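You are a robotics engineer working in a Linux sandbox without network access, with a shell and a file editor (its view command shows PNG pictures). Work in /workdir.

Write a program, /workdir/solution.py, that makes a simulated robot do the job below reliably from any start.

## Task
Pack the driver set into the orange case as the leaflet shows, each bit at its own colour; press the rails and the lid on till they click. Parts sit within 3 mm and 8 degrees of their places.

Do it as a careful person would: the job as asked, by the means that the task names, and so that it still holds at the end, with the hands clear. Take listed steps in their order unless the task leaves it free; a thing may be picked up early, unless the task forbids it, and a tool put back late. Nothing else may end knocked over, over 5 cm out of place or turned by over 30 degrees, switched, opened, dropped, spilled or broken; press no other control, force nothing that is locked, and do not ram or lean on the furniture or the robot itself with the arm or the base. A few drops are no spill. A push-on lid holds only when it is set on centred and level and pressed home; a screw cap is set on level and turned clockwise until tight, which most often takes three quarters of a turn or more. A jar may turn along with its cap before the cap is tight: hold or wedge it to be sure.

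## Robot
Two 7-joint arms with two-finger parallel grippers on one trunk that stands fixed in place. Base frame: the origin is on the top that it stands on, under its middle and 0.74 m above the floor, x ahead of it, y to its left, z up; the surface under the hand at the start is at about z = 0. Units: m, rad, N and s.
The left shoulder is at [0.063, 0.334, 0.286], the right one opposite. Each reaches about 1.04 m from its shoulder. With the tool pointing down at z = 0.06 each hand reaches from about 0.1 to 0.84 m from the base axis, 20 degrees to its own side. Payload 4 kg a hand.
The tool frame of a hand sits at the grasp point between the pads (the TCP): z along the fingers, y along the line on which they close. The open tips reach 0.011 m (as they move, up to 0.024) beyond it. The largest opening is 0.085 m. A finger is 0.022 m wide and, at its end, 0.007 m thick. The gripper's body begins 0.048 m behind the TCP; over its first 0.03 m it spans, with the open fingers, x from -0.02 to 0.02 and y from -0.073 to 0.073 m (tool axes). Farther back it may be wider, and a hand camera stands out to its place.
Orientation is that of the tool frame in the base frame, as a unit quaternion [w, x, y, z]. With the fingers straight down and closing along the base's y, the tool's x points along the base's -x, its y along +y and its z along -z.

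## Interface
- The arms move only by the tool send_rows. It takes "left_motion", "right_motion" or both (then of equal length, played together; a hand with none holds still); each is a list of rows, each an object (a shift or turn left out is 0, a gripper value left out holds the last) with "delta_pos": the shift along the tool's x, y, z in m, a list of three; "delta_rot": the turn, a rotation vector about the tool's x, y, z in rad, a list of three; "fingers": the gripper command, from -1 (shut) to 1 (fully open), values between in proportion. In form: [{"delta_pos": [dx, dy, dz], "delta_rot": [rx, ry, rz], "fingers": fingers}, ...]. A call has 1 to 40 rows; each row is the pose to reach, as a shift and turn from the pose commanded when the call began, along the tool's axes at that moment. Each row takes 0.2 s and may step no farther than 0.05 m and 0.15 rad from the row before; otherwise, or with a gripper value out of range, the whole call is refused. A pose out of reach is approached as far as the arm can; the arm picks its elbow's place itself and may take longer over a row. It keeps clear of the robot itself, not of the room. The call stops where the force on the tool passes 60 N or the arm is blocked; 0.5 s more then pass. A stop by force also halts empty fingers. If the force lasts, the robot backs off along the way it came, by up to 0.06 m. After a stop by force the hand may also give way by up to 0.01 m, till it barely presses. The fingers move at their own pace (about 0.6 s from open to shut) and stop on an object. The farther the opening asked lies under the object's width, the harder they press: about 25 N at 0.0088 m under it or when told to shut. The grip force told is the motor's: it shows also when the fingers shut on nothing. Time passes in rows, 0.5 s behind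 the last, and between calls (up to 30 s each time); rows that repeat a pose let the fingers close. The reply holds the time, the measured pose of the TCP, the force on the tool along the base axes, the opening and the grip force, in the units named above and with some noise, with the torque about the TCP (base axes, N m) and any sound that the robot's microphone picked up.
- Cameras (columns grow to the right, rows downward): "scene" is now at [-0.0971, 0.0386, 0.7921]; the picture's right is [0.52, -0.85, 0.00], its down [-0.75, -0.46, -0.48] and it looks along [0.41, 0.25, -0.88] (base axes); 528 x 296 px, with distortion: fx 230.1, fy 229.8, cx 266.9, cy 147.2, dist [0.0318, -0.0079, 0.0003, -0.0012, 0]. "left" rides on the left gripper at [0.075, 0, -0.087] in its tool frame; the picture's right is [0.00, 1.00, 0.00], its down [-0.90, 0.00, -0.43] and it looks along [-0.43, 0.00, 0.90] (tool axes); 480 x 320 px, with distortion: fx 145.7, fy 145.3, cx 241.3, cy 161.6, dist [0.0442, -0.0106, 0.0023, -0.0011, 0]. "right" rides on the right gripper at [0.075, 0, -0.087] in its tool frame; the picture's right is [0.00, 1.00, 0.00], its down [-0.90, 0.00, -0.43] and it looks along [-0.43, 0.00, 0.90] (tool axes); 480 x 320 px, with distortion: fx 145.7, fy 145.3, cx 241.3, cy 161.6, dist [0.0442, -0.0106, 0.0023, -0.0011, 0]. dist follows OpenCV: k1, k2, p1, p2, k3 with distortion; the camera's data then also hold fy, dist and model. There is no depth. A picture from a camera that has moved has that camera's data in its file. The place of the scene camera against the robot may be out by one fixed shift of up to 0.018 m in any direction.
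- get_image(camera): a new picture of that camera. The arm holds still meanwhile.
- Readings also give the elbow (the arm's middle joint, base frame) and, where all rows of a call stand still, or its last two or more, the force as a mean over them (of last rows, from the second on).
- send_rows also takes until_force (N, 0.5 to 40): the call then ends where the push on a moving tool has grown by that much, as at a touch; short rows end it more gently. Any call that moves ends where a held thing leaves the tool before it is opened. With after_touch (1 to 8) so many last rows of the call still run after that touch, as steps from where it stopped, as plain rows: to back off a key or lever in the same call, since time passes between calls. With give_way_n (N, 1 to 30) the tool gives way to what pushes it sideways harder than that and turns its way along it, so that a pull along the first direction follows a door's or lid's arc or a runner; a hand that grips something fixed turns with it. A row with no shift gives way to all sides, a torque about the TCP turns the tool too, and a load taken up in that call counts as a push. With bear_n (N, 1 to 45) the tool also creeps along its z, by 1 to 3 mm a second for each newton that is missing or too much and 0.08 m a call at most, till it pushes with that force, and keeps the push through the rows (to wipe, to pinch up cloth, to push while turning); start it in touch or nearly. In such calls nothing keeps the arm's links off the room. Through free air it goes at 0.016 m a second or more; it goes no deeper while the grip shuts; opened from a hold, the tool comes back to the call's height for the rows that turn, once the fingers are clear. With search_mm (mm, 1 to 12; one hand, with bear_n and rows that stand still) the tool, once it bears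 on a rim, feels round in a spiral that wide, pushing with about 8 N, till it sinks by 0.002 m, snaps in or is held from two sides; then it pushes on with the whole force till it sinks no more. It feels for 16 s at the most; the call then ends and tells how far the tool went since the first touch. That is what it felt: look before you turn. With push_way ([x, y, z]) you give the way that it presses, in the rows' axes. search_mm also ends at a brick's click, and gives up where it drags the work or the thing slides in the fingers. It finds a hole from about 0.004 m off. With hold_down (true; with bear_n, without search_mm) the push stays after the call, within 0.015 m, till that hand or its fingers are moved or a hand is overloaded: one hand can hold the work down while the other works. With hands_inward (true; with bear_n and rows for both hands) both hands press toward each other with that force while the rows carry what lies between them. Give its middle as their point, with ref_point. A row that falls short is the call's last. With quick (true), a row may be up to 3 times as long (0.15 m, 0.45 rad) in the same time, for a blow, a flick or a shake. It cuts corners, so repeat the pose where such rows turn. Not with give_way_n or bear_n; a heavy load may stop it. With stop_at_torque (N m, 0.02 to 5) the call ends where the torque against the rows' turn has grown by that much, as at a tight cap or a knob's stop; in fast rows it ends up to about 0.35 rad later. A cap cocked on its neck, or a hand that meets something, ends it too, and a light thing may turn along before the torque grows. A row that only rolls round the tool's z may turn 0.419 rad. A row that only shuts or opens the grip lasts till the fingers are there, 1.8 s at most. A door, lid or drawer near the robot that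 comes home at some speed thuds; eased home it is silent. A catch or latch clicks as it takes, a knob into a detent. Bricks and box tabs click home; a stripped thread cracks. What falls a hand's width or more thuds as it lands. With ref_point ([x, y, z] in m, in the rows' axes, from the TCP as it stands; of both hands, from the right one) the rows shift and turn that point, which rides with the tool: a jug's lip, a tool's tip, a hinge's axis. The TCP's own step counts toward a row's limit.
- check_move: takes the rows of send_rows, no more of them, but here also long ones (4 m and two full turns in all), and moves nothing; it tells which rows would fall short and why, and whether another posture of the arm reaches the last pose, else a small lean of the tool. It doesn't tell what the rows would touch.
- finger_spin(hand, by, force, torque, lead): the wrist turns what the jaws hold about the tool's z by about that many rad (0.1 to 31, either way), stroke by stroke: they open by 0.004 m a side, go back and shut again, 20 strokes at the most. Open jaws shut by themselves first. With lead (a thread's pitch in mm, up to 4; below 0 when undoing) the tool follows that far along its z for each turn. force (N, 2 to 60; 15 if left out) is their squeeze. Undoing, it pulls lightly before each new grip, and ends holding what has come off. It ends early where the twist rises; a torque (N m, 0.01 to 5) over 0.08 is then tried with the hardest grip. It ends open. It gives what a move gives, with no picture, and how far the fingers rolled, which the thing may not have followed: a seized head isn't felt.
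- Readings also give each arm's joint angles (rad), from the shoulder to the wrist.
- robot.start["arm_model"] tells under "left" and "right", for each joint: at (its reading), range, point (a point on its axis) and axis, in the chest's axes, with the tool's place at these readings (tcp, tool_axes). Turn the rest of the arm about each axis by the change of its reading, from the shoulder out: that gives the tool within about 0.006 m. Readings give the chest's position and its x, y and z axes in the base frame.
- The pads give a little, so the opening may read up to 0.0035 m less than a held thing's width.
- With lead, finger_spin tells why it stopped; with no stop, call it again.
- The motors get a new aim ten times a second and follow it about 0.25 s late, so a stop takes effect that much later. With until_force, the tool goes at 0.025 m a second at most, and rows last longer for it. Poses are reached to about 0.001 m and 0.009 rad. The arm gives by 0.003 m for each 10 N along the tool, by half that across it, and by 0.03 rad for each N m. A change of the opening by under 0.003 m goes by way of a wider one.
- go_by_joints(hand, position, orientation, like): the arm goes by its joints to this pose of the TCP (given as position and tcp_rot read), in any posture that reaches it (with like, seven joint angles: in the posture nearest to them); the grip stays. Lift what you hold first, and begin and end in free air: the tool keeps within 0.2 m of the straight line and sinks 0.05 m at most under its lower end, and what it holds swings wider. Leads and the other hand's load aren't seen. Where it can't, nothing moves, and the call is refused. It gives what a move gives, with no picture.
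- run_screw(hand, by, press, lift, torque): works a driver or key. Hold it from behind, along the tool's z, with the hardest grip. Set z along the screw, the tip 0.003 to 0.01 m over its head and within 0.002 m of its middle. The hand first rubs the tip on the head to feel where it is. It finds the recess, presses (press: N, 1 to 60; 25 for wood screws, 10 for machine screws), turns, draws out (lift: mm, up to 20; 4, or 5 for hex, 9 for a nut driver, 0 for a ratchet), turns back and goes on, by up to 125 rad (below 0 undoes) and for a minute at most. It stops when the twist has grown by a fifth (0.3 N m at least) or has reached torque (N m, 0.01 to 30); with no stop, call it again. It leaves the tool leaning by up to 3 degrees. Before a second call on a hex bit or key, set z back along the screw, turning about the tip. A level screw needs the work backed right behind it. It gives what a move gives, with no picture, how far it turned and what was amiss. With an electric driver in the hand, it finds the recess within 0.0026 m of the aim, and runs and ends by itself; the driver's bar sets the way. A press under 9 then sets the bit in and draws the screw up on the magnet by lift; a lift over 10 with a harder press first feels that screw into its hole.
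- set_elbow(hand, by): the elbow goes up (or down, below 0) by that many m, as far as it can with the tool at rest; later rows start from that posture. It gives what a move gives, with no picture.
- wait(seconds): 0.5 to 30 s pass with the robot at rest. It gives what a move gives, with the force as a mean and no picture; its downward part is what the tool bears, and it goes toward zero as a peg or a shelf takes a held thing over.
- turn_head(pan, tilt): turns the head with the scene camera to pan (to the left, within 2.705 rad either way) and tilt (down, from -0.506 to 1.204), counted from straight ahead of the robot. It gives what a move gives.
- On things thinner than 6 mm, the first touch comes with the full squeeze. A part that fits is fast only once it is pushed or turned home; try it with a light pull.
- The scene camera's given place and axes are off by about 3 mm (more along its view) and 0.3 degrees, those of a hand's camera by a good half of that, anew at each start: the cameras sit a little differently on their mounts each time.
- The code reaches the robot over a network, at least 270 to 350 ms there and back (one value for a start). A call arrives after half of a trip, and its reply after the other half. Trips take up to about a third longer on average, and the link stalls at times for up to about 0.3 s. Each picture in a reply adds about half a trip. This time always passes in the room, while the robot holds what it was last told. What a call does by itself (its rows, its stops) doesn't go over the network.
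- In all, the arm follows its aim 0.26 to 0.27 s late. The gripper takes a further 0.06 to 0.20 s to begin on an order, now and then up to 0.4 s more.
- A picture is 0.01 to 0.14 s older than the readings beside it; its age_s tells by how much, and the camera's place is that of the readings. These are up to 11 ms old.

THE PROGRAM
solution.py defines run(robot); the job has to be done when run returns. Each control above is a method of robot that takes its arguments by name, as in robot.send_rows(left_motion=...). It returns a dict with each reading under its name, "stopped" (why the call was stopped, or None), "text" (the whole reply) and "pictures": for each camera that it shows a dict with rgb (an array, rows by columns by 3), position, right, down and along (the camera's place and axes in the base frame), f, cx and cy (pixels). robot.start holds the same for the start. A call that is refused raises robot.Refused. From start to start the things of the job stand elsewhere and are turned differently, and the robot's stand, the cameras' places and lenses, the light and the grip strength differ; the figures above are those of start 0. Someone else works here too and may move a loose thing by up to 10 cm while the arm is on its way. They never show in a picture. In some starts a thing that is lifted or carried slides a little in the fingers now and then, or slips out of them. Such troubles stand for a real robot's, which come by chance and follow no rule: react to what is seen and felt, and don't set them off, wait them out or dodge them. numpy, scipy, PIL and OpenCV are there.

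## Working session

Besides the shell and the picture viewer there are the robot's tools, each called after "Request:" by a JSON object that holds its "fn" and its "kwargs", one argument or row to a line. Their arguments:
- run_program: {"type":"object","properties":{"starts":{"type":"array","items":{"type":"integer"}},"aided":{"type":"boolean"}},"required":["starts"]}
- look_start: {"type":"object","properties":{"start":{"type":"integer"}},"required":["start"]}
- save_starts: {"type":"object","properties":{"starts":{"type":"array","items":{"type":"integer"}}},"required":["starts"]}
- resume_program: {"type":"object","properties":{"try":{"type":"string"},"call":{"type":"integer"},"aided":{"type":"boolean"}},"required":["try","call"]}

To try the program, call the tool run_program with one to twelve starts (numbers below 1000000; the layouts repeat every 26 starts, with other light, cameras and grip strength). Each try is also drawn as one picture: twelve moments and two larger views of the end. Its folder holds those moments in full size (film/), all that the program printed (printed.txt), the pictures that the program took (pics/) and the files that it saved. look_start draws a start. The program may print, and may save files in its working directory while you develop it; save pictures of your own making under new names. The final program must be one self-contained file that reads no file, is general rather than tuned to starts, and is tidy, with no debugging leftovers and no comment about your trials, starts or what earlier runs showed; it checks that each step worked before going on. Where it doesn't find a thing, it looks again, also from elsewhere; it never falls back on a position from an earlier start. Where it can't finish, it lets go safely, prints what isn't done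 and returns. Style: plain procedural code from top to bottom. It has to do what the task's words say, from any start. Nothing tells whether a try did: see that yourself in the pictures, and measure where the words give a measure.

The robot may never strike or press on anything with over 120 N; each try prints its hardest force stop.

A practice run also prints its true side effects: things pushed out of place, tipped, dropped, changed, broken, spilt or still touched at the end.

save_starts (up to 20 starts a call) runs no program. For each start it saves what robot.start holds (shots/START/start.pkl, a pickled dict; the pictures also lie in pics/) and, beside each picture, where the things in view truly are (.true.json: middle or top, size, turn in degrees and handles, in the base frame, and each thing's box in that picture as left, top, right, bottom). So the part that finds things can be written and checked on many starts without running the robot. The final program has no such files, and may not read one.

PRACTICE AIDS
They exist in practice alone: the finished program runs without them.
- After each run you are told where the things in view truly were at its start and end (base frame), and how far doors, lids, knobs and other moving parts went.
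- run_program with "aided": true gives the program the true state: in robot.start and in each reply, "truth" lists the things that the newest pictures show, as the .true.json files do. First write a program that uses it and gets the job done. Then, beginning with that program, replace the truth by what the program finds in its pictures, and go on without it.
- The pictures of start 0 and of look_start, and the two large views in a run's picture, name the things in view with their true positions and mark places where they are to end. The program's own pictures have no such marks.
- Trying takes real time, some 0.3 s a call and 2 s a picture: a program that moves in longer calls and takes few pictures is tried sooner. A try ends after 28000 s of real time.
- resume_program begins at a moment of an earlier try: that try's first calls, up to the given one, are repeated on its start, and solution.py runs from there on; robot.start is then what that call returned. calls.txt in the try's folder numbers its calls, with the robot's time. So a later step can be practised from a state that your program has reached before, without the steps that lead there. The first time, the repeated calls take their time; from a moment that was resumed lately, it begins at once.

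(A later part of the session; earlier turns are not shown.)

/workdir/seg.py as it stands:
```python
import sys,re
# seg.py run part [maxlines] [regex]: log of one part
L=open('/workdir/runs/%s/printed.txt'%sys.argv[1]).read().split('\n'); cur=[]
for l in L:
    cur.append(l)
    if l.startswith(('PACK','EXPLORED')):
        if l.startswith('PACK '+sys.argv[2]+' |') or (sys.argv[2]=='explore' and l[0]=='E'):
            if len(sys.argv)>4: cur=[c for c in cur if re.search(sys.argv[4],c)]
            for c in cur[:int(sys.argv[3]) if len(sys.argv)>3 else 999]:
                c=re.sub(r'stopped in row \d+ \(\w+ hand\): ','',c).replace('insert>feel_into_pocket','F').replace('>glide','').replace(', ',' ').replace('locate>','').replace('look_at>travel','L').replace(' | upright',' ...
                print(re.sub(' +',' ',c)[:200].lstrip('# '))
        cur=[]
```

```bash
cd /workdir && python seg.py 021_start110 "socket 17" 14 'pick>glide|carry>tr|slipped' | cut -c1-120 | grep -v "\.03[45]"; python seg.py 019_start87 "socket 17" 20 'pick>glide|carry>tr|slipped' | cut -c1-120 | grep -v "\.03[45]"; python seg.py 021_start105 red 24 'set_down|pick>gl|carry>tr' | tail -n +5| cut -c1-130; grep -h "has slipped" runs/01[3-9]*/printed.txt runs/02*/printed.txt -B1 | grep -A1 -v -E "^DROP|slipped|^--" | grep slipped | sort | uniq -c | awk '{printf "%s %s %s; ",$1,$3,$4}'
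```

```text
544 pick r 1423.4 [.4214 .0318 .0393] [1.4 -.2 1.1] .0221 
545 pick r 1425.7 [.4207 .031 .0784] [.4 .2 1.2] .0001 the held thing left the tool
The socket 17 has slipped out of the fingers.
561 pick r 1463.6 [.4211 .0311 .0383] [.5 .2 .5] .0232 
562 pick r 1465.5 [.4206 .0311 .0785] [-.1 -.5 -.1] .0 
The socket 17 has slipped out of the fingers.
579 pick r 1504.4 [.4306 .0335 .0788] [.1 .3 -.6] .0233 
380 pick r 949.6 [.1606 .3198 .0385] [.4 .5 .6] .0208 
390 pick r 974.1 [.1493 .3202 .041] [-.2 -.1 1.2] .0204 
400 pick r 997.6 [.1501 .3227 .0412] [-.1 .0 .3] .0224 
401 pick r 999.4 [.1508 .3225 .0814] [.0 -.7 -1.3] .0224 
402 carry>travel r 1003.6 [.3456 .3346 .0995] [.1 .2 -.1] .0001 stopped (right hand): the held thing left the tool
The socket 17 has slipped out of the fingers.
427 pick l 109.6 [.2809 .341 .0398] [-1.0 .5 1.4] .0215 
428 pick l 1092.4 [.2812 .3406 .0806] [-.1 .7 -.9] .0202 
429 carry>travel l 1094.0 [.2815 .3403 .1203] [.6 -.4 -.5] .0202 
430 carry>travel l 1097.4 [.4029 .326 .1096] [1.1 .0 -.4] .0202 
510 pick r 1275.1 [.3977 .0549 .0674] [-.1 -.5 -.6] .0238 hardest press of base trunk or arm so far: 49 N | stops so far: 1
512 pick r 1278.3 [.3982 .0549 .0273] [-.3 -.4 -.5] .0238 hardest press of base trunk or arm so far: 49 N | stops so far: 1
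513 pick r 1279.5 [.3983 .0549 .0275] [.4 .6 -.5] .0115 hardest press of base trunk or arm so far: 49 N | stops so far: 1
514 pick r 1281.4 [.3973 .0556 .0667] [-.3 -1.9 -.5] .0115 hardest press of base trunk or arm so far: 49 N | stops so far: 1
515 carry>travel r 1285.3 [.2835 -.1045 .0278] [2.4 -.5 3.4] .0121 hardest press of base trunk or arm so far: 49 N | stops so far:
516 carry>travel r 1289.0 [.3511 -.0182 .108] [.4 .3 -.1] .0121 hardest press of base trunk or arm so far: 49 N | stops so far: 1
517 carry>travel r 129.3 [.3507 -.0186 .068] [-1.3 -.2 -.5] .0121 hardest press of base trunk or arm so far: 49 N | stops so far: 
518 set_down>lower r 1295.7 [.3514 -.0181 .028] [-.2 .8 .6] .0115 hardest press of base trunk or arm so far: 49 N | stops so far: 
519 set_down>let_go r 1297.5 [.3514 -.0181 .0279] [.2 -.7 -.1] .0167 hardest press of base trunk or arm so far: 49 N | stops so fa
520 set_down>let_go r 1299.3 [.3503 -.0179 .0675] [-.2 .4 .3] .0167 hardest press of base trunk or arm so far: 49 N | stops so far
542 pick r 1362.4 [.3301 .0183 .0671] [-.3 -.4 .0] .0237 hardest press of base trunk or arm so far: 49 N | stops so far: 1
545 pick r 1366.1 [.3294 .0193 .0281] [-.7 -.6 .8] .0237 hardest press of base trunk or arm so far: 49 N | stops so far: 1
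546 pick r 1367.5 [.3294 .0192 .0282] [.5 .7 .2] .0115 hardest press of base trunk or arm so far: 49 N | stops so far: 1
547 pick r 1369.3 [.3295 .0175 .0678] [-.9 .6 .3] .0115 hardest press of base trunk or arm so far: 49 N | stops so far: 1
carry>travel REFUSED go_by_joints it found no way there; nothing moved [ .32 -.198 .18 ]
548 carry>travel r 1371.1 [.3292 .0173 .1085] [-.4 .4 .3] .0115 hardest press of base trunk or arm so far: 49 N | stops so far: 1
carry>travel REFUSED go_by_joints it found no way there; nothing moved [ .32 -.198 .18 ]
549 carry>travel r 1375.9 [.32 -.1987 .1802] [-.3 .1 .2] .0115 hardest press of base trunk or arm so far: 49 N | stops so far: 1
carry>travel REFUSED go_by_joints it found no way there; nothing moved [ .351 -.019 .068]
550 carry>travel r 138.7 [.3292 .0173 .1075] [.6 -.2 .3] .0115 hardest press of base trunk or arm so far: 49 N | stops so far: 1
1 blue has; 4 driver has; 1 extension has; 4 lid has; 2 purple has; 5 ratchet has; 1 red has; 2 short rail; 7 socket 10; 2 socket 12; 3 socket 14; 4 socket 17; 1 socket 8; 
```

```bash
cd /workdir && wc -l src/*.py && cat src/s6_job.py
```

```text
  133 src/s1_shapes.py
  309 src/s2_vision.py
  304 src/s3_motion.py
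  468 src/s4_find.py
  186 src/s5_plan.py
  326 src/s6_job.py
 1726 total


# ---------------------------------------------------------------- handling a part

SEATED = 0.6  # a part is in once it has sunk by this share of its pocket's depth
BEVEL = 0.0014  # how far a part sinks beside a pocket that it only just misses
LONGEST_SLIDE = 0.016  # a part that has slid farther down in the fingers is taken up anew
TRIES = 12  # at one part, before the others have their turn


def holds(hand):
    """Whether the part is still in the fingers; if not, it is to be sought along the way that the hand came."""
    name = known["held"]
    if name and reading(hand, "gripper_width") < 0.004:
        print(f"The {name} has slipped out of the fingers.")
        known.update(held=None, load=np.zeros((0, 4)))
        known["strayed"][name] = (2 * reading(hand, "position") + known["poses"][name][:3]) / 3
        glide(hand, reading(hand, "position") + 0.03 * UP, opening=LOOKING_GAP)
    return known["held"] is not None


def let_go(hand, stop):
    glide(hand, opening=stop["opening"])
    known.update(held=None, load=np.zeros((0, 4)))
    glide(hand, np.r_[known["aims"][hand][0][:2], stop["hover"][2]], step=0.01)


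def give_up_on(hand, stop):
    known["failures"].append((hand, stop["position"], stop["axes"]))


def mistaken_socket(name, width):
    """If the socket in the fingers has the width of another loose one, swap their names and tell so."""
    for other in SOCKETS if name in SOCKETS and name not in known["strayed"] else ():
        if other != name and abs(width - GRIPS[other][0]) < 0.001 and other not in known["packed"]:
            there = known["poses"].get(other), known["rests"].get(other)
            remember(other, known["poses"].pop(name), known["rests"][name])
            if there[0] is not None:
                remember(name, *there)
            return True
    return False


def still_there(name, view):
    """Check from over a part that nobody has moved it. A place doubted once and then seen again is trusted."""
    pose = known["poses"][name]
    seen, margin = measure(name, [view], pose, known["rests"][name])
    hidden = not project(view, pose[:3])[1]
    if hidden or margin > -0.4 * LEAST_MATCH[name] and np.hypot(*(seen - pose)[:2]) < 0.005:
        return True
    doubted, known["doubted"] = known["doubted"], pose
    return doubted is not None and np.hypot(*(doubted - pose)[:2]) < 0.003


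def pick(name, hand, grip, source):
    """Take a part up; gives the tool's frame in the part as it came about, or None."""
    if not travel(hand, source["hover"], source["axes"]):
        return give_up_on(hand, source)
    glide(hand, opening=source["opening"])
    if not still_there(name, snap(hand)):
        return None
    glide(hand, source["position"], step=0.005, until_force=4)
    if np.linalg.norm(reading(hand, "position") - source["position"]) > 0.003:
        glide(hand, source["hover"])
        return give_up_on(hand, source)
    glide(hand, opening=0)
    felt = reading(hand, "gripper_width")
    if mistaken_socket(name, felt) or abs(felt - width_in(name, grip)) > 0.0035:
        let_go(hand, source)
        return give_up_on(hand, source)
    miss = (reading(hand, "position") - source["position"]) @ source["axes"]
    grip = compose(grip, (miss * (1, 0, 1), np.eye(3)))
    known.update(held=name, load=load_balls(name, grip))
    glide(hand, source["hover"], step=0.01)
    known["caught"].discard(name)
    return grip


def lower(hand, position, axes=None):
    """Go down until something is touched, at most to just under the position; gives the position reached."""
    glide(hand, position - 0.003 * UP, axes, step=0.002, until_force=3)
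    return reading(hand, "position")


def likeliest_pocket(seat, axes, touches):
    """Where the pocket is, given these touches on its rim: the nearer they were, the deeper into its bevel."""
    shifts = raster((-0.005, -0.005), (0.0051, 0.0051), 0, 0.0002)
    belief = (1 + ((shifts @ axes / (0.001, 0.0007, 0.001)) ** 2).sum(-1)) ** -2
    top = max(touch[2] for touch in touches)
    for touch in touches:
        gap = np.linalg.norm((seat + shifts - touch)[..., :2], axis=-1)
        surprise = (min(top - touch[2], BEVEL) - np.clip(0.0021 - gap, 0, BEVEL)) / 0.0004
        belief *= (1 - 0.95 / (1 + (gap / 0.0006) ** 4)) * (0.1 + np.exp(-surprise ** 2 / 2))
    return seat + shifts.reshape(-1, 3)[cv2.GaussianBlur(belief, (0, 0), 2.5).argmax()]


def feel_into_pocket(name, hand, seat, axes, depth):
    """Lower the held part into its pocket; where it meets the rim, try where the pocket is likeliest now.

    A part that has slid down in the fingers also stops early; a touch beside the pocket now and then tells that.
    """
    inward = -np.sign(PLACES[name][2] or 1) * about_z(known["poses"]["case"][3])[:, 1]
    aim, rim, touches = seat, seat[2] + depth, []
    for _ in range(32):
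        touch = lower(hand, aim)
        if not holds(hand) or touch[2] > seat[2] + depth + LONGEST_SLIDE:
            break
        if touch[2] < rim - SEATED * depth or name in known["caught"]:
            return True
        if touch[2] > rim + 0.0018:
            rim, touches = touch[2], []
        touches.append(touch)
        if len(touches) % 8 == 1:
            aim, clear = seat + max(0.006, 0.3 * GRIPS[name][0]) * inward, touch[2] + depth + 0.002
        else:
            aim, clear = likeliest_pocket(seat, axes, touches), rim
        if touch[2] < clear - 0.002:
            glide(hand, np.r_[touch[:2], clear], step=0.005)
        glide(hand, np.r_[aim[:2], clear + 0.005], step=0.004)
    return False


def press_home(name, hand):
    """Press harder and harder until the catch holds; tells whether it does."""
    for force in CATCHES[name]:
        glide(hand, hold=6, bear_n=force, push_way=list(-known["aims"][hand][1][2]))
        if name in known["caught"]:
            return True
    return False


def press_rail(name):
    """Press a rail that has sprung loose back in with the shut fingertips; tells whether it has clicked."""
    beside, boxes = obstacles("case", *known["packed"]), obstacles(name)
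    options = [(hand, station(name, hand, grip, known["poses"][name], "upright", NARROW, beside, boxes))
               for hand in SHOULDERS for _, _, grip in grips_for(name, "packing")]
    for hand, stop in sorted((option for option in options if option[1]), key=lambda option: option[1]["cost"]):
        if travel(hand, stop["hover"], stop["axes"]):
            glide(hand, opening=0)
            lower(hand, stop["position"])
            press_home(name, hand)
            glide(hand, stop["hover"], step=0.01)
            break
    return name in known["caught"]


def track_case(view):
    """Follow the small shifts of the case; tells whether it is still about where it was."""
    pose, margin = measure("case", [view], known["poses"]["case"])
    if margin > -0.15:
        remember("case", pose)
    return margin > -0.15


def count_as_packed(name):
    known["packed"].append(name)
    known["strayed"].pop(name, None)
    remember("case", known["poses"]["case"])


def insert(name, hand, grip, target):
    """Put the held part, which hovers over its place, into the case; if that fails it is lifted again."""
    turn = target["pose"][3] - known["poses"]["case"][3]
    if not track_case(snap(hand)):
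        return
    seat, axes = compose(part_frame(name, place_of(name, known["poses"]["case"]) + (0, 0, 0, turn), "upright"), grip)
    glide(hand, np.r_[seat[:2], target["hover"][2] - 0.005], axes)
    depth = PLACES[name][4] / 1000
    short = max(depth - GRIPS[name][1], 0)  # by this much the fingertips meet the foam before the part is down
    done = holds(hand) and feel_into_pocket(name, hand, seat + short * UP, axes, depth - short)
    if done and (name not in CATCHES or press_home(name, hand)):
        let_go(hand, target)
        count_as_packed(name)
    elif holds(hand):
        glide(hand, np.r_[known["aims"][hand][0][:2], target["hover"][2]], step=0.01)


def set_down(name, hand, grip, stop):
    """Stand the held part, which hovers over a free place, on what is under it."""
    position, axes = compose(part_frame(name, stop["pose"], stop["rest"]), grip)
    lower(hand, position - 0.005 * UP, axes)
    if holds(hand):
        remember(name, stop["pose"], stop["rest"])
        known["strayed"][name] = stop["pose"][:3]
        let_go(hand, stop)


def carry(hand, stop):
    arrived = holds(hand) and travel(hand, stop["hover"], stop["axes"])
    return holds(hand) and arrived


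def hand_over(name, giver, meeting):
    """Pass the held part to the other hand; tells whether that has it. The empty hand gets out of the way."""
    taker, balls = other_hand(giver), np.vstack([hand_balls(HANDOVER_GAP), known["load"]])
    glide(taker, opening=HANDOVER_GAP)
    if not (holds(giver) and travel(giver, *meeting[giver]) and holds(giver)
            and route(taker, *drawn_back(*meeting[taker]), ball_boxes(*meeting[giver], balls))):
        return False
    glide(taker, meeting[taker][0], step=0.005, until_force=4)
    glide(taker, opening=0)
    taken = abs(reading(taker, "gripper_width") - GRIPS[name][0]) < 0.005
    empty = giver if taken else taker
    glide(empty, opening=HANDOVER_GAP)
    glide(empty, *drawn_back(*meeting[empty]), step=0.01)
    park(empty, ball_boxes(*meeting[other_hand(empty)], balls))
    return taken


def try_packing(name):
    """One try at a part: into its place if it can be held for that, else to a spot where it can.

    Tells whether there was a way to try.
    """
    direct = plan_packing(name)
    plan = direct or plan_staging(name)
    if not plan:
        return False
    hand, grip, source, target = plan
    grip = pick(name, hand, grip, source)
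    handover = grip and is_overturned_ratchet(name) and plan_handover(name, hand, grip)
    if handover and hand_over(name, hand, handover[0]):
        hand, (_, grip, target), source = other_hand(hand), handover, handover[2]
        known["load"] = load_balls(name, grip)
    if grip and carry(hand, target):
        (insert if direct else set_down)(name, hand, grip, target)
    if holds(hand):
        give_up_on(hand, target)
        if carry(hand, source):
            set_down(name, hand, grip, source)
        elif holds(hand):
            here = reading(hand, "position")
            known["strayed"][name] = lower(hand, here * (1, 1, 0))
            let_go(hand, {**source, "hover": here})
        locate("case")
    return True


# ---------------------------------------------------------------- the job


def has_fallen_home(name):
    """Whether a part has come to rest in its own place. The lid has to be caught there; a rail is pressed later."""
    offset = known["poses"][name] - place_of(name, known["poses"]["case"])
    turn = 0 if is_round(name) else wrap(2 * offset[3]) / 2 if name == "lid" else wrap(offset[3])
    there = known["rests"][name] == "upright" and np.linalg.norm(offset[:3]) < 0.002 and abs(turn) < 0.05
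    return there and (name != "lid" or name in known["caught"])


def missing_parts():
    """The packed parts that three views of the case in a row miss in their places."""
    glide(known["hand"], opening=LOOKING_GAP)
    missing = list(known["packed"])
    for aside in (0, 0.06, -0.06):
        view = close_look("case", to_world(known["poses"]["case"], (0, aside, 0)))
        if view and aside == 0:
            known["case_view"] = view
        if not view or not track_case(view):
            return []
        missing = [name for name in missing if shows_packed(name, view) < 0.03]
        if not missing:
            break
    return missing


def count_as_loose(name):
    print(f"The {name} is not in its place.")
    known["packed"].remove(name)
    known["strayed"][name] = known["poses"][name][:3]


def review():
    """Check what has been packed: by sight while the case is open, and the catches by what was heard."""
    if "lid" in known["packed"]:
        if "lid" not in known["caught"]:
            count_as_loose("lid")
        return
    for name in missing_parts():
        count_as_loose(name)
    for name, (_, colours) in RAILS.items():
        sprung = name in known["packed"] and name not in known["caught"]
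        if sprung and not press_rail(name) and not set(colours) & set(known["packed"]):
            count_as_loose(name)


def pack(name):
    """Find a part and try to pack it; tells whether there was a way to try."""
    if not ("case" in known["poses"] or locate("case")) or not locate(name):
        known["unfound"].append(name)
        return False
    if has_fallen_home(name):
        count_as_packed(name)
    elif not try_packing(name):
        return False
    if name in known["packed"]:
        review()
    return True


def is_due(name):
    needed = PLACES if name == "lid" else [PLACES[name][0]]
    return name not in known["packed"] and all(part in (*known["packed"], "case", name) for part in needed)


def pack_all():
    tries = dict.fromkeys(PLACES, 0)
    while "lid" not in known["packed"]:
        due = [name for name in PLACES if is_due(name) and tries[name] < 2 * TRIES]
        if not due:
            break
        name = min(due, key=lambda part: tries[part] // TRIES)
        tries[name] += 1 if pack(name) else TRIES // 2


def run(robot):
    known.update(robot=robot, readings=dict(robot.start), hand="left", held=None, load=np.zeros((0, 4)),
                 fixed=robot_boxes(), clutter=[], poses={}, rests={}, packed=[], strayed={}, failures=[], caught=set(),
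                 doubted=None, case_view=None, hues={}, unfound=[], mounts={hand: np.zeros(6) for hand in SHOULDERS},
                 biases={hand: [] for hand in SHOULDERS})
    known["aims"] = {hand: tool_pose(hand) for hand in SHOULDERS}
    if explore():
        pack_all()
    for hand in SHOULDERS:
        park(hand)
    left = [name for name in PLACES if name not in (known["caught"] if name in CATCHES else known["packed"])]
    print("Not done: " + ", ".join(left) + "." if left else "The set is packed and the lid is on.")
```

```bash
cd /workdir && cat src/s1_shapes.py src/s3_motion.py
```

```text
"""Pack the driver set into the orange case and press the lid on."""
import contextlib
import functools
import itertools
import re

import cv2
import numpy as np
from scipy.ndimage import percentile_filter
from scipy.optimize import least_squares, linear_sum_assignment
from scipy.spatial.transform import Rotation

# ---------------------------------------------------------------- the things
# A pose is (x, y, z of the foot, yaw). Shapes are given in mm, all else in m.

WOOD, FOAM, BLACK = (160, 135, 100), (78, 77, 73), (35, 33, 32)
ORANGE, SHADE, STEEL = (205, 115, 58), (30, 14, 6), (160, 158, 150)
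RED, TEAL = (175, 58, 46), (45, 100, 90)
MIRRORED, GREY = (130, 110, 82), (128, 122, 112)  # steel that mirrors the bench, and the room
BIT_COLOURS = {
    "red": (160, 58, 45), "orange": (190, 105, 45), "yellow": (190, 160, 45),
    "green": (62, 115, 55), "blue": (55, 80, 135), "purple": (105, 65, 125),
    "white": (200, 195, 180), "pink": (195, 115, 130),
}
# socket: (width across the flats of its hole, outer diameter)
SOCKETS = {"socket 8": (8, 13), "socket 10": (10, 15), "socket 12": (12, 17.5),
           "socket 14": (14, 20), "socket 17": (17, 23)}
# rail: (length, its colours from the square end to the round one)
RAILS = {"long rail": (104, ("red", "orange", "yellow", "green", "blue")),
         "short rail": (64, ("purple", "white", "pink"))}
# In the leaflet's order: part -> (what takes it, x, y, z of its foot there, depth of the pocket)
PLACES = {
    "long rail": ("case", -36.5, 54, 10, 10), "short rail": ("case", 56, 54, 10, 10),
    "ratchet": ("case", 0, -19, 14, 6), "driver": ("case", -1, -52, 14, 6),
    "socket 8": ("case", -76, 16, 10, 10), "socket 10": ("case", -50, 16, 10, 10),
    "socket 12": ("case", -22, 16, 10, 10), "socket 14": ("case", 8, 16, 10, 10),
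    "socket 17": ("case", 41, 16, 10, 10), "extension": ("case", 74, 16, 10, 10),
    "red": ("long rail", -40, 0, 10, 12), "orange": ("long rail", -20, 0, 10, 12),
    "yellow": ("long rail", 0, 0, 10, 12), "green": ("long rail", 20, 0, 10, 12),
    "blue": ("long rail", 40, 0, 10, 12), "purple": ("short rail", -20, 0, 10, 12),
    "white": ("short rail", 0, 0, 10, 12), "pink": ("short rail", 20, 0, 10, 12),
    "lid": ("case", 0, 0, 10, 10),
}
CATCHES = {"long rail": (7, 11, 16), "short rail": (7, 11, 16), "lid": (22, 30, 38, 45)}  # forces to press them with


def oblong(x0, x1, width, y=0):
    return np.array([(x0, y - width / 2), (x1, y - width / 2), (x1, y + width / 2), (x0, y + width / 2)])


def disc(x, diameter, y=0, sides=24):
    turn = np.arange(sides) * 2 * np.pi / sides
    return np.c_[x + diameter / 2 * np.cos(turn), y + diameter / 2 * np.sin(turn)]


def tongue(x0, x1, width, y=0):
    """An oblong whose end at x1 is bevelled."""
    return np.r_[oblong(x0, x1 - 0.25 * width, width, y), oblong(x0, x1, 0.45 * width, y)]


def prism(outline, *levels):
    return np.vstack([np.c_[outline, np.full(len(outline), z)] for z in levels]) / 1000


def rod(x0, x1, diameter, z, sides=16):
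    return prism(disc(0, diameter, z, sides), x0, x1)[:, [2, 0, 1]]


def corners_of(solids):
    return np.vstack([solid[1] for solid in solids])


def build_shapes():
    """Each thing as convex solids in painting order: (colour, corners[, a rim it is seen through])."""
    pockets = [(tongue(-89, 16.5, 21.5, 54), 10), (tongue(23.5, 89, 21.5, 54), 10), (disc(74, 12.5, 16), 10),
               (disc(-50, 27, -19), 14), (np.r_[oblong(-45, -40, 13.5, -19), tongue(50, 63.5, 17, -19)], 14),
               (oblong(-65, 21, 21.5, -52), 14), (oblong(0, 62, 9.5, -52), 14)]
    pockets += [(disc(PLACES[name][1], outer + 1.5, 16), 10) for name, (_, outer) in SOCKETS.items()]
    shapes = {"case": [((150, 70, 20), prism(oblong(-98, 98, 150), 0, 10)),
                       (ORANGE, prism(oblong(-98, 98, 150), 10)),
                       (BLACK, prism(oblong(-94.5, 94.5, 143), 10, 20)),
                       (FOAM, prism(oblong(-94.5, 94.5, 143), 20))]}
    shapes["case"] += [(SHADE, prism(outline, 20)) for outline, _ in pockets]
    shapes["case"] += [(ORANGE, prism(outline, floor), prism(outline, 20)) for outline, floor in pockets]
    for name, (length, colours) in RAILS.items():
        body = tongue(-length / 2, length / 2, 20)
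        shapes[name] = [(BLACK, prism(body, 0, 22)), ((58, 55, 50), prism(body, 22))]
        for colour in colours:
            shapes[name] += [(BIT_COLOURS[colour], prism(disc(PLACES[colour][1], 16.5), 22)),
                             (BLACK, prism(disc(PLACES[colour][1], 8.5), 22))]
    shapes["ratchet"] = [(STEEL, prism(oblong(-45, -9, 10.5), 15)), (STEEL, prism(disc(-50, 24.5), 16)),
                         (RED, prism(tongue(-9, 62.5, 13.5), 0, 16)), (FOAM, prism(disc(-50, 17), 16)),
                         (STEEL, prism(oblong(-53.3, -46.7, 6.6), 24))]
    shapes["driver"] = [(STEEL, rod(20, 62, 8, 11)),
                        (TEAL, np.r_[rod(-59, 17, 25, 11, 6), rod(-62, 20, 18, 11, 6)])]
    for name, (flats, outer) in SOCKETS.items():
        shapes[name] = [(MIRRORED, prism(disc(0, outer), 0, 27)), (STEEL, prism(disc(0, outer), 27)),
                        ((50, 46, 40), prism(disc(0, 1.06 * flats), 27))]
    shapes["extension"] = [(WOOD, prism(disc(0, 13), 0, 30)), (STEEL, prism(disc(0, 13), 30)),
                           (STEEL, prism(disc(0, 7.5), 30, 54))]
    for name, colour in BIT_COLOURS.items():
        shapes[name] = [(WOOD, prism(disc(0, 7), 0, 13)),
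                        ([0.55 * value for value in colour], np.r_[prism(disc(0, 10.5), 13), prism(disc(0, 12), 30)]),
                        (colour, prism(disc(0, 12), 30)),
                        (MIRRORED, np.r_[prism(disc(0, 6.5), 30, 36), prism(disc(0, 4), 50)])]
    shapes["block"] = [(WOOD, prism(oblong(-108, 108, 44), 0, 18))]
    shapes["lid"] = [((118, 110, 85), prism(oblong(-98, 98, 150), 0, 68)), ((55, 50, 38), prism(oblong(-98, 98, 150), 0)),
                     ((110, 99, 72), prism(oblong(-95, 95, 144), 0)), ((50, 48, 46), prism(oblong(-36, 36, 14), 68, 91))]
    return shapes


def build_lying_shapes():
    """The steel parts as they look once they have fallen over and mirror the room instead of the bench."""
    shapes = {"extension": [(GREY, prism(disc(0, 10.5), 0, 12)), (GREY, prism(disc(0, 13), 13, 30)),
                            (GREY, prism(disc(0, 7.5), 30, 54))]}
    shapes["ratchet"] = [(STEEL, prism(oblong(-53.3, -46.7, 6.6), 16, 24)), (STEEL, prism(oblong(-45, -9, 10.5), 1, 15)),
                         (STEEL, prism(disc(-50, 24.5), 0, 16)), (RED, prism(tongue(-9, 62.5, 13.5), 0, 16))]
    for name, (flats, outer) in SOCKETS.items():
        ring = disc(0, outer, sides=12)
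        band = [np.r_[prism(ring[[k - 1, k]], 11.2), prism(ring[[k, k - 1]], 12.8)] for k in range(12)]
        shapes[name] = [(GREY, prism(ring, 0, 27)), ((50, 46, 40), prism(disc(0, 1.06 * flats), 27))]
        shapes[name] += [((70, 85, 125), facet) for facet in band]
    for name, colour in BIT_COLOURS.items():
        shapes[name] = [(GREY, prism(disc(0, 7), 0, 13)), (GREY, np.r_[prism(disc(0, 6.5), 30, 36), prism(disc(0, 4), 50)]),
                        (colour, prism(disc(0, 12), 13, 30))]
    return shapes


SHAPES, LYING_SHAPES = build_shapes(), build_lying_shapes()
LEAFLET_LEAN = 0.61
BENCH = np.array([(-0.02, -0.7), (0.76, 0.76)])  # corners of the part of the bench within reach
SURVEYED = np.array([(0.15, -0.45), (0.57, 0.65)])  # corners of the camera's places that show all of it
TALLEST = 0.145  # height to keep above where the bench has not been seen yet


# ---------------------------------------------------------------- the arms and the room

SHOULDERS = {"left": np.array([0.06, 0.33, 0.286]), "right": np.array([0.06, -0.33, 0.286])}
UPPER_ARM, FOREARM, WRIST_TO_TCP = 0.4208, 0.3143, 0.3095
TCP_TO_TIP = 0.024
LOOKING_GAP = 0.03  # the fingers' opening for views that are compared with each other
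CAMERA_IN_TOOL = np.array([0.075, 0, -0.087])
CAMERA_AXES = np.array([(0, 1, 0), (-0.9026, 0, -0.4305), (-0.4305, 0, 0.9026)])  # right, down, along
UP = np.array([0, 0, 1.0])

# What is known during a run: the robot, its last readings, the poses of the things, and so on.
known = {}


def tool_axes(yaw, pitch=0.0):
    """Fingers down, the hand's camera looking along yaw; pitch swings the fingertips that way."""
    c, s = np.cos(pitch), np.sin(pitch)
    return about_z(yaw) @ np.array([[-c, 0, s], [0, 1, 0], [-s, 0, -c]])


def joints_for(hand, position, axes):
    """The joint angles of the elbow-up posture at a tool pose, or None if it is out of reach."""
    wrist = position - WRIST_TO_TCP * axes[:, 2] - SHOULDERS[hand]
    span = np.linalg.norm(wrist)
    if not 0.25 < span < 0.728 or np.hypot(*wrist[:2]) < 0.12:
        return None
    azimuth = np.arctan2(wrist[1], wrist[0])
    elbow = np.arccos((span ** 2 - UPPER_ARM ** 2 - FOREARM ** 2) / (2 * UPPER_ARM * FOREARM))
    shoulder = np.arccos(wrist[2] / span) - np.arctan2(FOREARM * np.sin(elbow), UPPER_ARM + FOREARM * np.cos(elbow))
    c, s = np.cos(shoulder + elbow), np.sin(shoulder + elbow)
    rest = np.array([[c, 0, -s], [0, 1, 0], [s, 0, c]]) @ about_z(-azimuth) @ axes * (-1, -1, 1)
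    side = np.sign(SHOULDERS[hand][1])
    joints = np.array([-side * azimuth, shoulder, 0, elbow, side * np.arctan2(rest[1, 2], rest[0, 2]),
                       np.arccos(np.clip(rest[2, 2], -1, 1)), side * np.arctan2(rest[2, 1], -rest[2, 0])])
    return joints if (abs(joints) < (2.3, 2.1, 1, 2.52, 2.0, 2.0, 2.92)).all() else None


def arm_at(hand, joints):
    """The tool's position and axes, and the places of the seven joints, at these joint angles."""
    model = known["robot"].start["arm_model"][hand]
    turn, shift, places = np.eye(3), np.array(known["readings"]["chest position"]), []
    for axis, point, angle in zip(np.array(model["axis"]), np.array(model["point"]), joints - model["at"]):
        places.append(turn @ point + shift)
        step = cv2.Rodrigues(axis * angle)[0]
        shift, turn = shift + turn @ (point - step @ point), turn @ step
    return turn @ model["tcp"] + shift, turn @ np.transpose(model["tool_axes"]), np.array(places)


def hand_balls(opening):
    """The hand as balls (x, y, z, radius) in the tool frame."""
    pad = opening / 2
    side = np.array([(0.0075, pad + 0.0035, 0.0205, 0.0035), (-0.0075, pad + 0.0035, 0.0205, 0.0035),
                     (0.005, pad + 0.006, 0.008, 0.006), (-0.005, pad + 0.006, 0.008, 0.006),
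                     (0, pad + 0.011, -0.012, 0.015), (0, 0.6 * pad + 0.028, -0.035, 0.018),
                     (0, 0.2 * pad + 0.046, -0.06, 0.021), (0, 0.02, -0.07, 0.023), (0.06, 0.026, -0.152, 0.028)])
    middle = [(0, 0, -0.115, 0.045), (-0.035, 0, -0.1, 0.023), (0.08, 0, -0.1, 0.024), (0.05, 0, -0.11, 0.025),
              (0, 0, -0.18, 0.048), (0, 0, -0.24, 0.048), (0, 0, -0.31, 0.055)]
    return np.vstack([side, side * (1, -1, 1, 1), middle])


def box_around(pose, corners):
    """A box as (centre, axes, half sizes, rounding) round corners given in the pose's frame."""
    low, high = corners.min(0), corners.max(0)
    return to_world(pose, (low + high) / 2), about_z(pose[3]), (high - low) / 2, 0.0


def ball_boxes(position, axes, balls):
    return [(position + axes @ ball[:3], np.eye(3), np.zeros(3), ball[3]) for ball in balls]


def robot_boxes():
    """The arms' columns and the camera mast."""
    boxes = [((0, 0, 0.01), np.eye(3), (0.03, 0.03, 0), 0.025), ((-0.01, 0, 0.07), np.eye(3), (0.06, 0.02, 0.05), 0.012),
             ((-0.07, 0, 0.45), np.eye(3), (0.05, 0, 0.35), 0.03)]
    for x, y, z in SHOULDERS.values():
        boxes += [((x, y, z / 2), np.eye(3), (0, 0, z / 2), 0.05), ((x, y, z), np.eye(3), (0, 0, 0.05), 0.072)]
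    return boxes


def room_boxes(leaflets, wall):
    boxes = [box_around(wall, np.array([(0, -2, -1), (1, 2, 2)]))]
    for pose in leaflets:
        lean = about_z(pose[3]) @ Rotation.from_euler("y", LEAFLET_LEAN).as_matrix()
        boxes += [(pose[:3] + lean @ (0.08, 0, 0.16), lean, (0.08, 0.21, 0.162), 0.004)]
    return boxes


def thing_boxes(*but):
    """Boxes round the things of the job, except the named ones."""
    boxes = []
    for name, pose in known["poses"].items():
        if name not in but:
            slender = name in ("lid", "extension", "ratchet", "driver")
            pieces = [[solid] for solid in shape_of(name)] if slender else [shape_of(name)]
            boxes += [box_around(pose, corners_of(piece)) for piece in pieces]
    return boxes


def stacked(boxes):
    return [np.array(column, float) for column in zip(*boxes)]


def obstacles(*but, also=()):
    return stacked([*known["fixed"], *known["clutter"], *thing_boxes(*but), *also])


def distances(boxes, points):
    """How far each point is from the nearest box."""
    centres, axes, halves, roundings = boxes
    out = abs(np.einsum("pbi,bij->pbj", points[:, None] - centres, axes)) - halves
    return (np.linalg.norm(np.maximum(out, 0), axis=2) + np.minimum(out.max(2), 0) - roundings).min(1)


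def clearance(boxes, position, axes, balls):
    """The least room round the hand; the fingers themselves may come right down to the bench."""
    centres = position + balls[:, :3] @ axes.T
    over_bench = (centres[:, 2] - balls[:, 3])[balls[:, 3] > 0.016]
    return min((distances(boxes, centres) - balls[:, 3]).min(), over_bench.min())


# ---------------------------------------------------------------- moving


def note(reply, hand=None):
    """Keep the readings, and which catches hold: a snap or a pop comes from the one nearest to the moving hand."""
    known["readings"].update(reply)
    heard = " ".join(line for line in reply["text"].splitlines() if line.startswith("heard"))
    for sound in re.findall("snap|pop", heard):
        catches = [name for name in CATCHES if name in (*known["packed"], known["held"])
                   and (name in known["caught"]) == (sound == "pop")]
        if hand and catches:
            gaps = [place_of(name, known["poses"]["case"])[:3] - reading(hand, "position") for name in catches]
            known["caught"] ^= {catches[np.linalg.norm(gaps, axis=1).argmin()]}
    return reply


def reading(hand, what):
    return np.array(known["readings"][f"{hand}_{what}"], float)


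def tool_pose(hand):
    return reading(hand, "position"), Rotation.from_quat(np.roll(reading(hand, "tcp_rot"), -1)).as_matrix()


def glide(hand, position=None, axes=None, opening=None, step=0.02, hold=0, **options):
    """Move the tool along a straight line, set the fingers' opening, and stay for `hold` more rows."""
    start, frame = known["aims"][hand]
    position, axes = start if position is None else position, frame if axes is None else axes
    way, turn = position - start, Rotation.from_matrix(frame.T @ axes).as_rotvec()
    count = min(40, 1 + int(max(np.linalg.norm(way) / step, np.linalg.norm(turn) / 0.1)))
    shares = np.minimum(np.arange(1, count + hold + 1) / count, 1)
    rows = [{"delta_pos": list(way @ frame * share), "delta_rot": list(turn * share)} for share in shares]
    if opening is not None:
        rows[0]["fingers"] = float(np.clip(opening / 0.0425 - 1, -1, 1))
    stopped = note(known["robot"].send_rows(**{f"{hand}_motion": rows}, **options), hand)["stopped"]
    if stopped and "row's line" not in stopped:
        position, axes = tool_pose(hand)
    elif stopped:
        position = start + way * ((reading(hand, "position") - start) @ way) / (way @ way + 1e-12)
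    elif "bear_n" in options:
        position = reading(hand, "position")
    known["aims"][hand] = position, axes
    return not stopped


def swing(hand, position, axes, joints):
    """Move by the joints, in pieces whose arcs keep near the straight line; tells whether the tool got there."""
    robot, halfway = known["robot"], (reading(hand, "joint angles") + joints) / 2
    start, middle = reading(hand, "position"), arm_at(hand, halfway)[:2]
    if np.linalg.norm(middle[0] - (start + position) / 2) > 0.12 or middle[0][2] < min(start[2], position[2]) - 0.025:
        return swing(hand, *middle, halfway) and swing(hand, position, axes, joints)
    reply = note(robot.go_by_joints(hand=hand, position=list(position), like=list(joints),
                                    orientation=list(np.roll(Rotation.from_matrix(axes).as_quat(), 1))), hand)
    known["aims"][hand] = tool_pose(hand) if reply["stopped"] else (position, axes)
    return not reply["stopped"]


def forearm_room(hand, joints, boxes):
    places = arm_at(hand, joints)[2]
    return distances(boxes, np.linspace(places[3], places[5], 6)).min() - 0.055


def swing_is_clear(hand, start, end, boxes, balls, ends):
    """Whether hand and forearm keep their distance between two postures; near the ends of the way less will do."""
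    for share in np.linspace(0, 1, 4 + int(abs(end - start)[:6].max() / 0.03 + abs(end - start)[6] / 0.15))[1:]:
        joints = start + share * (end - start)
        position, axes, _ = arm_at(hand, joints)
        wanted = np.min([rooms - 0.004 + 0.1 * np.linalg.norm(position - point) for point, rooms in ends], 0)
        rooms = clearance(boxes, position, axes, balls), forearm_room(hand, joints, boxes)
        if (rooms < np.minimum(wanted, 0.02)).any():
            return False
    return True


def raised(hand, position, axes, by):
    """A tool pose higher up, drawn toward the shoulder where the arm would not reach it."""
    wrist = position + by * UP - WRIST_TO_TCP * axes[:, 2] - SHOULDERS[hand]
    spare = 1 - np.sqrt(max(0.72 ** 2 - wrist[2] ** 2, 0)) / np.hypot(*wrist[:2])
    return position + by * UP - max(spare, 0) * wrist * (1, 1, 0), axes


def other_hand(hand):
    return "left" if hand == "right" else "right"


def park(hand, also=()):
    side = np.sign(SHOULDERS[hand][1])
    position = np.array([0.06, 0.68 * side, 0.32])
    parked = np.linalg.norm(reading(hand, "position") - position) < 0.02
    return parked or route(hand, position, tool_axes(-side * np.pi / 2), also)


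def route(hand, position, axes, also=()):
    """Take the hand, and what it holds, to a pose by the lowest way that has room."""
    boxes = obstacles(known["held"], also=also)
    balls = np.vstack([hand_balls(reading(hand, "gripper_width")), known["load"]])
    here, start, end = tool_pose(hand), reading(hand, "joint angles"), joints_for(hand, position, axes)
    ends = [(pose[0], np.array([clearance(boxes, *pose, balls), forearm_room(hand, joints, boxes)]))
            for pose, joints in ((here, start), ((position, axes), end))]
    ways = [[]]
    for by in (0.04, 0.08, 0.14, 0.22, 0.3):
        first, last = raised(hand, *here, by), raised(hand, position, axes, by)
        ways += [[first], [last], [first, last]]
        for yaw in (2.0, np.pi, -2.0):
            middle = SHOULDERS[hand] * (1, 0.6, 0) + (0.26, 0, 0.14 + by), tool_axes(yaw)
            ways += [[middle], [first, middle, last]]
    for way in ways:
        stops = way + [(position, axes)]
        postures = [reading(hand, "joint angles")] + [joints_for(hand, *stop) for stop in stops]
        if all(posture is not None for posture in postures) and all(
                swing_is_clear(hand, a, b, boxes, balls, ends) for a, b in zip(postures, postures[1:])):
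            with contextlib.suppress(known["robot"].Refused):
                return all(swing(hand, *stop, posture) for stop, posture in zip(stops, postures[1:]))
    return False


def travel(hand, position, axes):
    """Like route, after the other arm has got out of the way."""
    known["hand"] = hand
    return park(other_hand(hand)) and route(hand, position, axes)


def effort(hand, joints):
    """A small cost for changing hands and for turning the joints far."""
    return 0.4 * (hand != known["hand"]) + 0.05 * abs(joints - reading(hand, "joint angles")).max()


# ---------------------------------------------------------------- looking


def clear_range(view, gap):
    """How deep a hand camera sees in each direction, past its fingers and up to the fixed things."""
    rays = raster((-1.8, -1.3), (1.81, 1.31), 1, 0.02)
    x, y = abs(rays[..., 0]), rays[..., 1]
    depth = np.where((y < 0.06 + 0.5 * np.maximum(x - 0.6, 0)) | ((y < 0.3) & (x < (gap / 2 - 0.003) / 0.135)), 9.0, 0)
    for centre, axes, half, rounding in known["fixed"]:
        start, way = (view["eye"] - centre) @ axes, rays @ view["axes"] @ axes + 1e-12
        faces = [(side * np.add(half, 0.9 * rounding) - start) / way for side in (-1, 1)]
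        enters, leaves = np.minimum(*faces).max(-1), np.maximum(*faces).min(-1)
        depth = np.where((0 < enters) & (enters < leaves), np.minimum(depth, enters + 0.025), depth)
    return depth


def snap(camera):
    """A new view. A hand camera's reported place is first brought in line with the hand's own readings."""
    picture = known["robot"].get_image(camera=camera)["pictures"][camera]
    view = make_view(picture, camera, known["hues"].setdefault(camera, np.zeros((50, 50))))
    if camera == "scene":
        return view
    position, axes = tool_pose(camera)
    known["biases"][camera].append(np.r_[position + axes @ CAMERA_IN_TOOL - view["eye"],
                                         Rotation.from_matrix(axes @ CAMERA_AXES.T @ view["axes"]).as_rotvec()])
    bias = np.median(known["biases"][camera], 0)
    view.update(eye=view["eye"] + bias[:3], axes=Rotation.from_rotvec(bias[3:]).apply(view["axes"]))
    view["range"] = clear_range(view, 0 if known["held"] else reading(camera, "gripper_width"))
    view["tool"] = known["aims"][camera]
    return remount(view, known["mounts"][camera])


def look_at(point, distance, hand=None, yaw=None, slant=0.08):
    """A hand camera's view of a point from as steeply above as there is room for; hand and yaw are wishes."""
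    boxes, screens = obstacles(known["held"]), stacked(known["fixed"] + thing_boxes(known["held"]))
    options = []
    for arm, turn, pitch, tip, aside in itertools.product(
            [known["hand"]] if known["held"] else SHOULDERS, np.arange(-5, 7) * np.pi / 6,
            (0, -0.3, 0.3, -0.6, 0.6), (slant, 0.3), (0, -0.3, 0.3)):
        axes = tool_axes(turn + (yaw or 0), pitch)
        sight = axes @ (-tip, aside, 1) / np.linalg.norm((tip, aside, 1))
        position = point - distance * sight - axes @ CAMERA_IN_TOOL
        position = position - sight * max(0.105 - position[2], 0) / -sight[2]
        joints = joints_for(arm, position, axes)
        if joints is not None:
            cost = 2.5 * np.arccos(-sight[2]) + 2 * abs(pitch) + effort(arm, joints)
            cost += (hand not in (None, arm)) * 3 + (yaw is not None) * 0.9 * abs(turn)
            options.append((cost, arm, position, axes, sight))
    for _, arm, position, axes, sight in sorted(options, key=lambda option: option[0]):
        balls = np.vstack([hand_balls(reading(arm, "gripper_width")), known["load"]])
        line_of_sight = point - np.linspace(0.08, distance, 8)[:, None] * sight
        if clearance(boxes, position, axes, balls) > 0.015 and distances(screens, line_of_sight).min() > 0.01:
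            if travel(arm, position, axes):
                return snap(arm)
    return None
```

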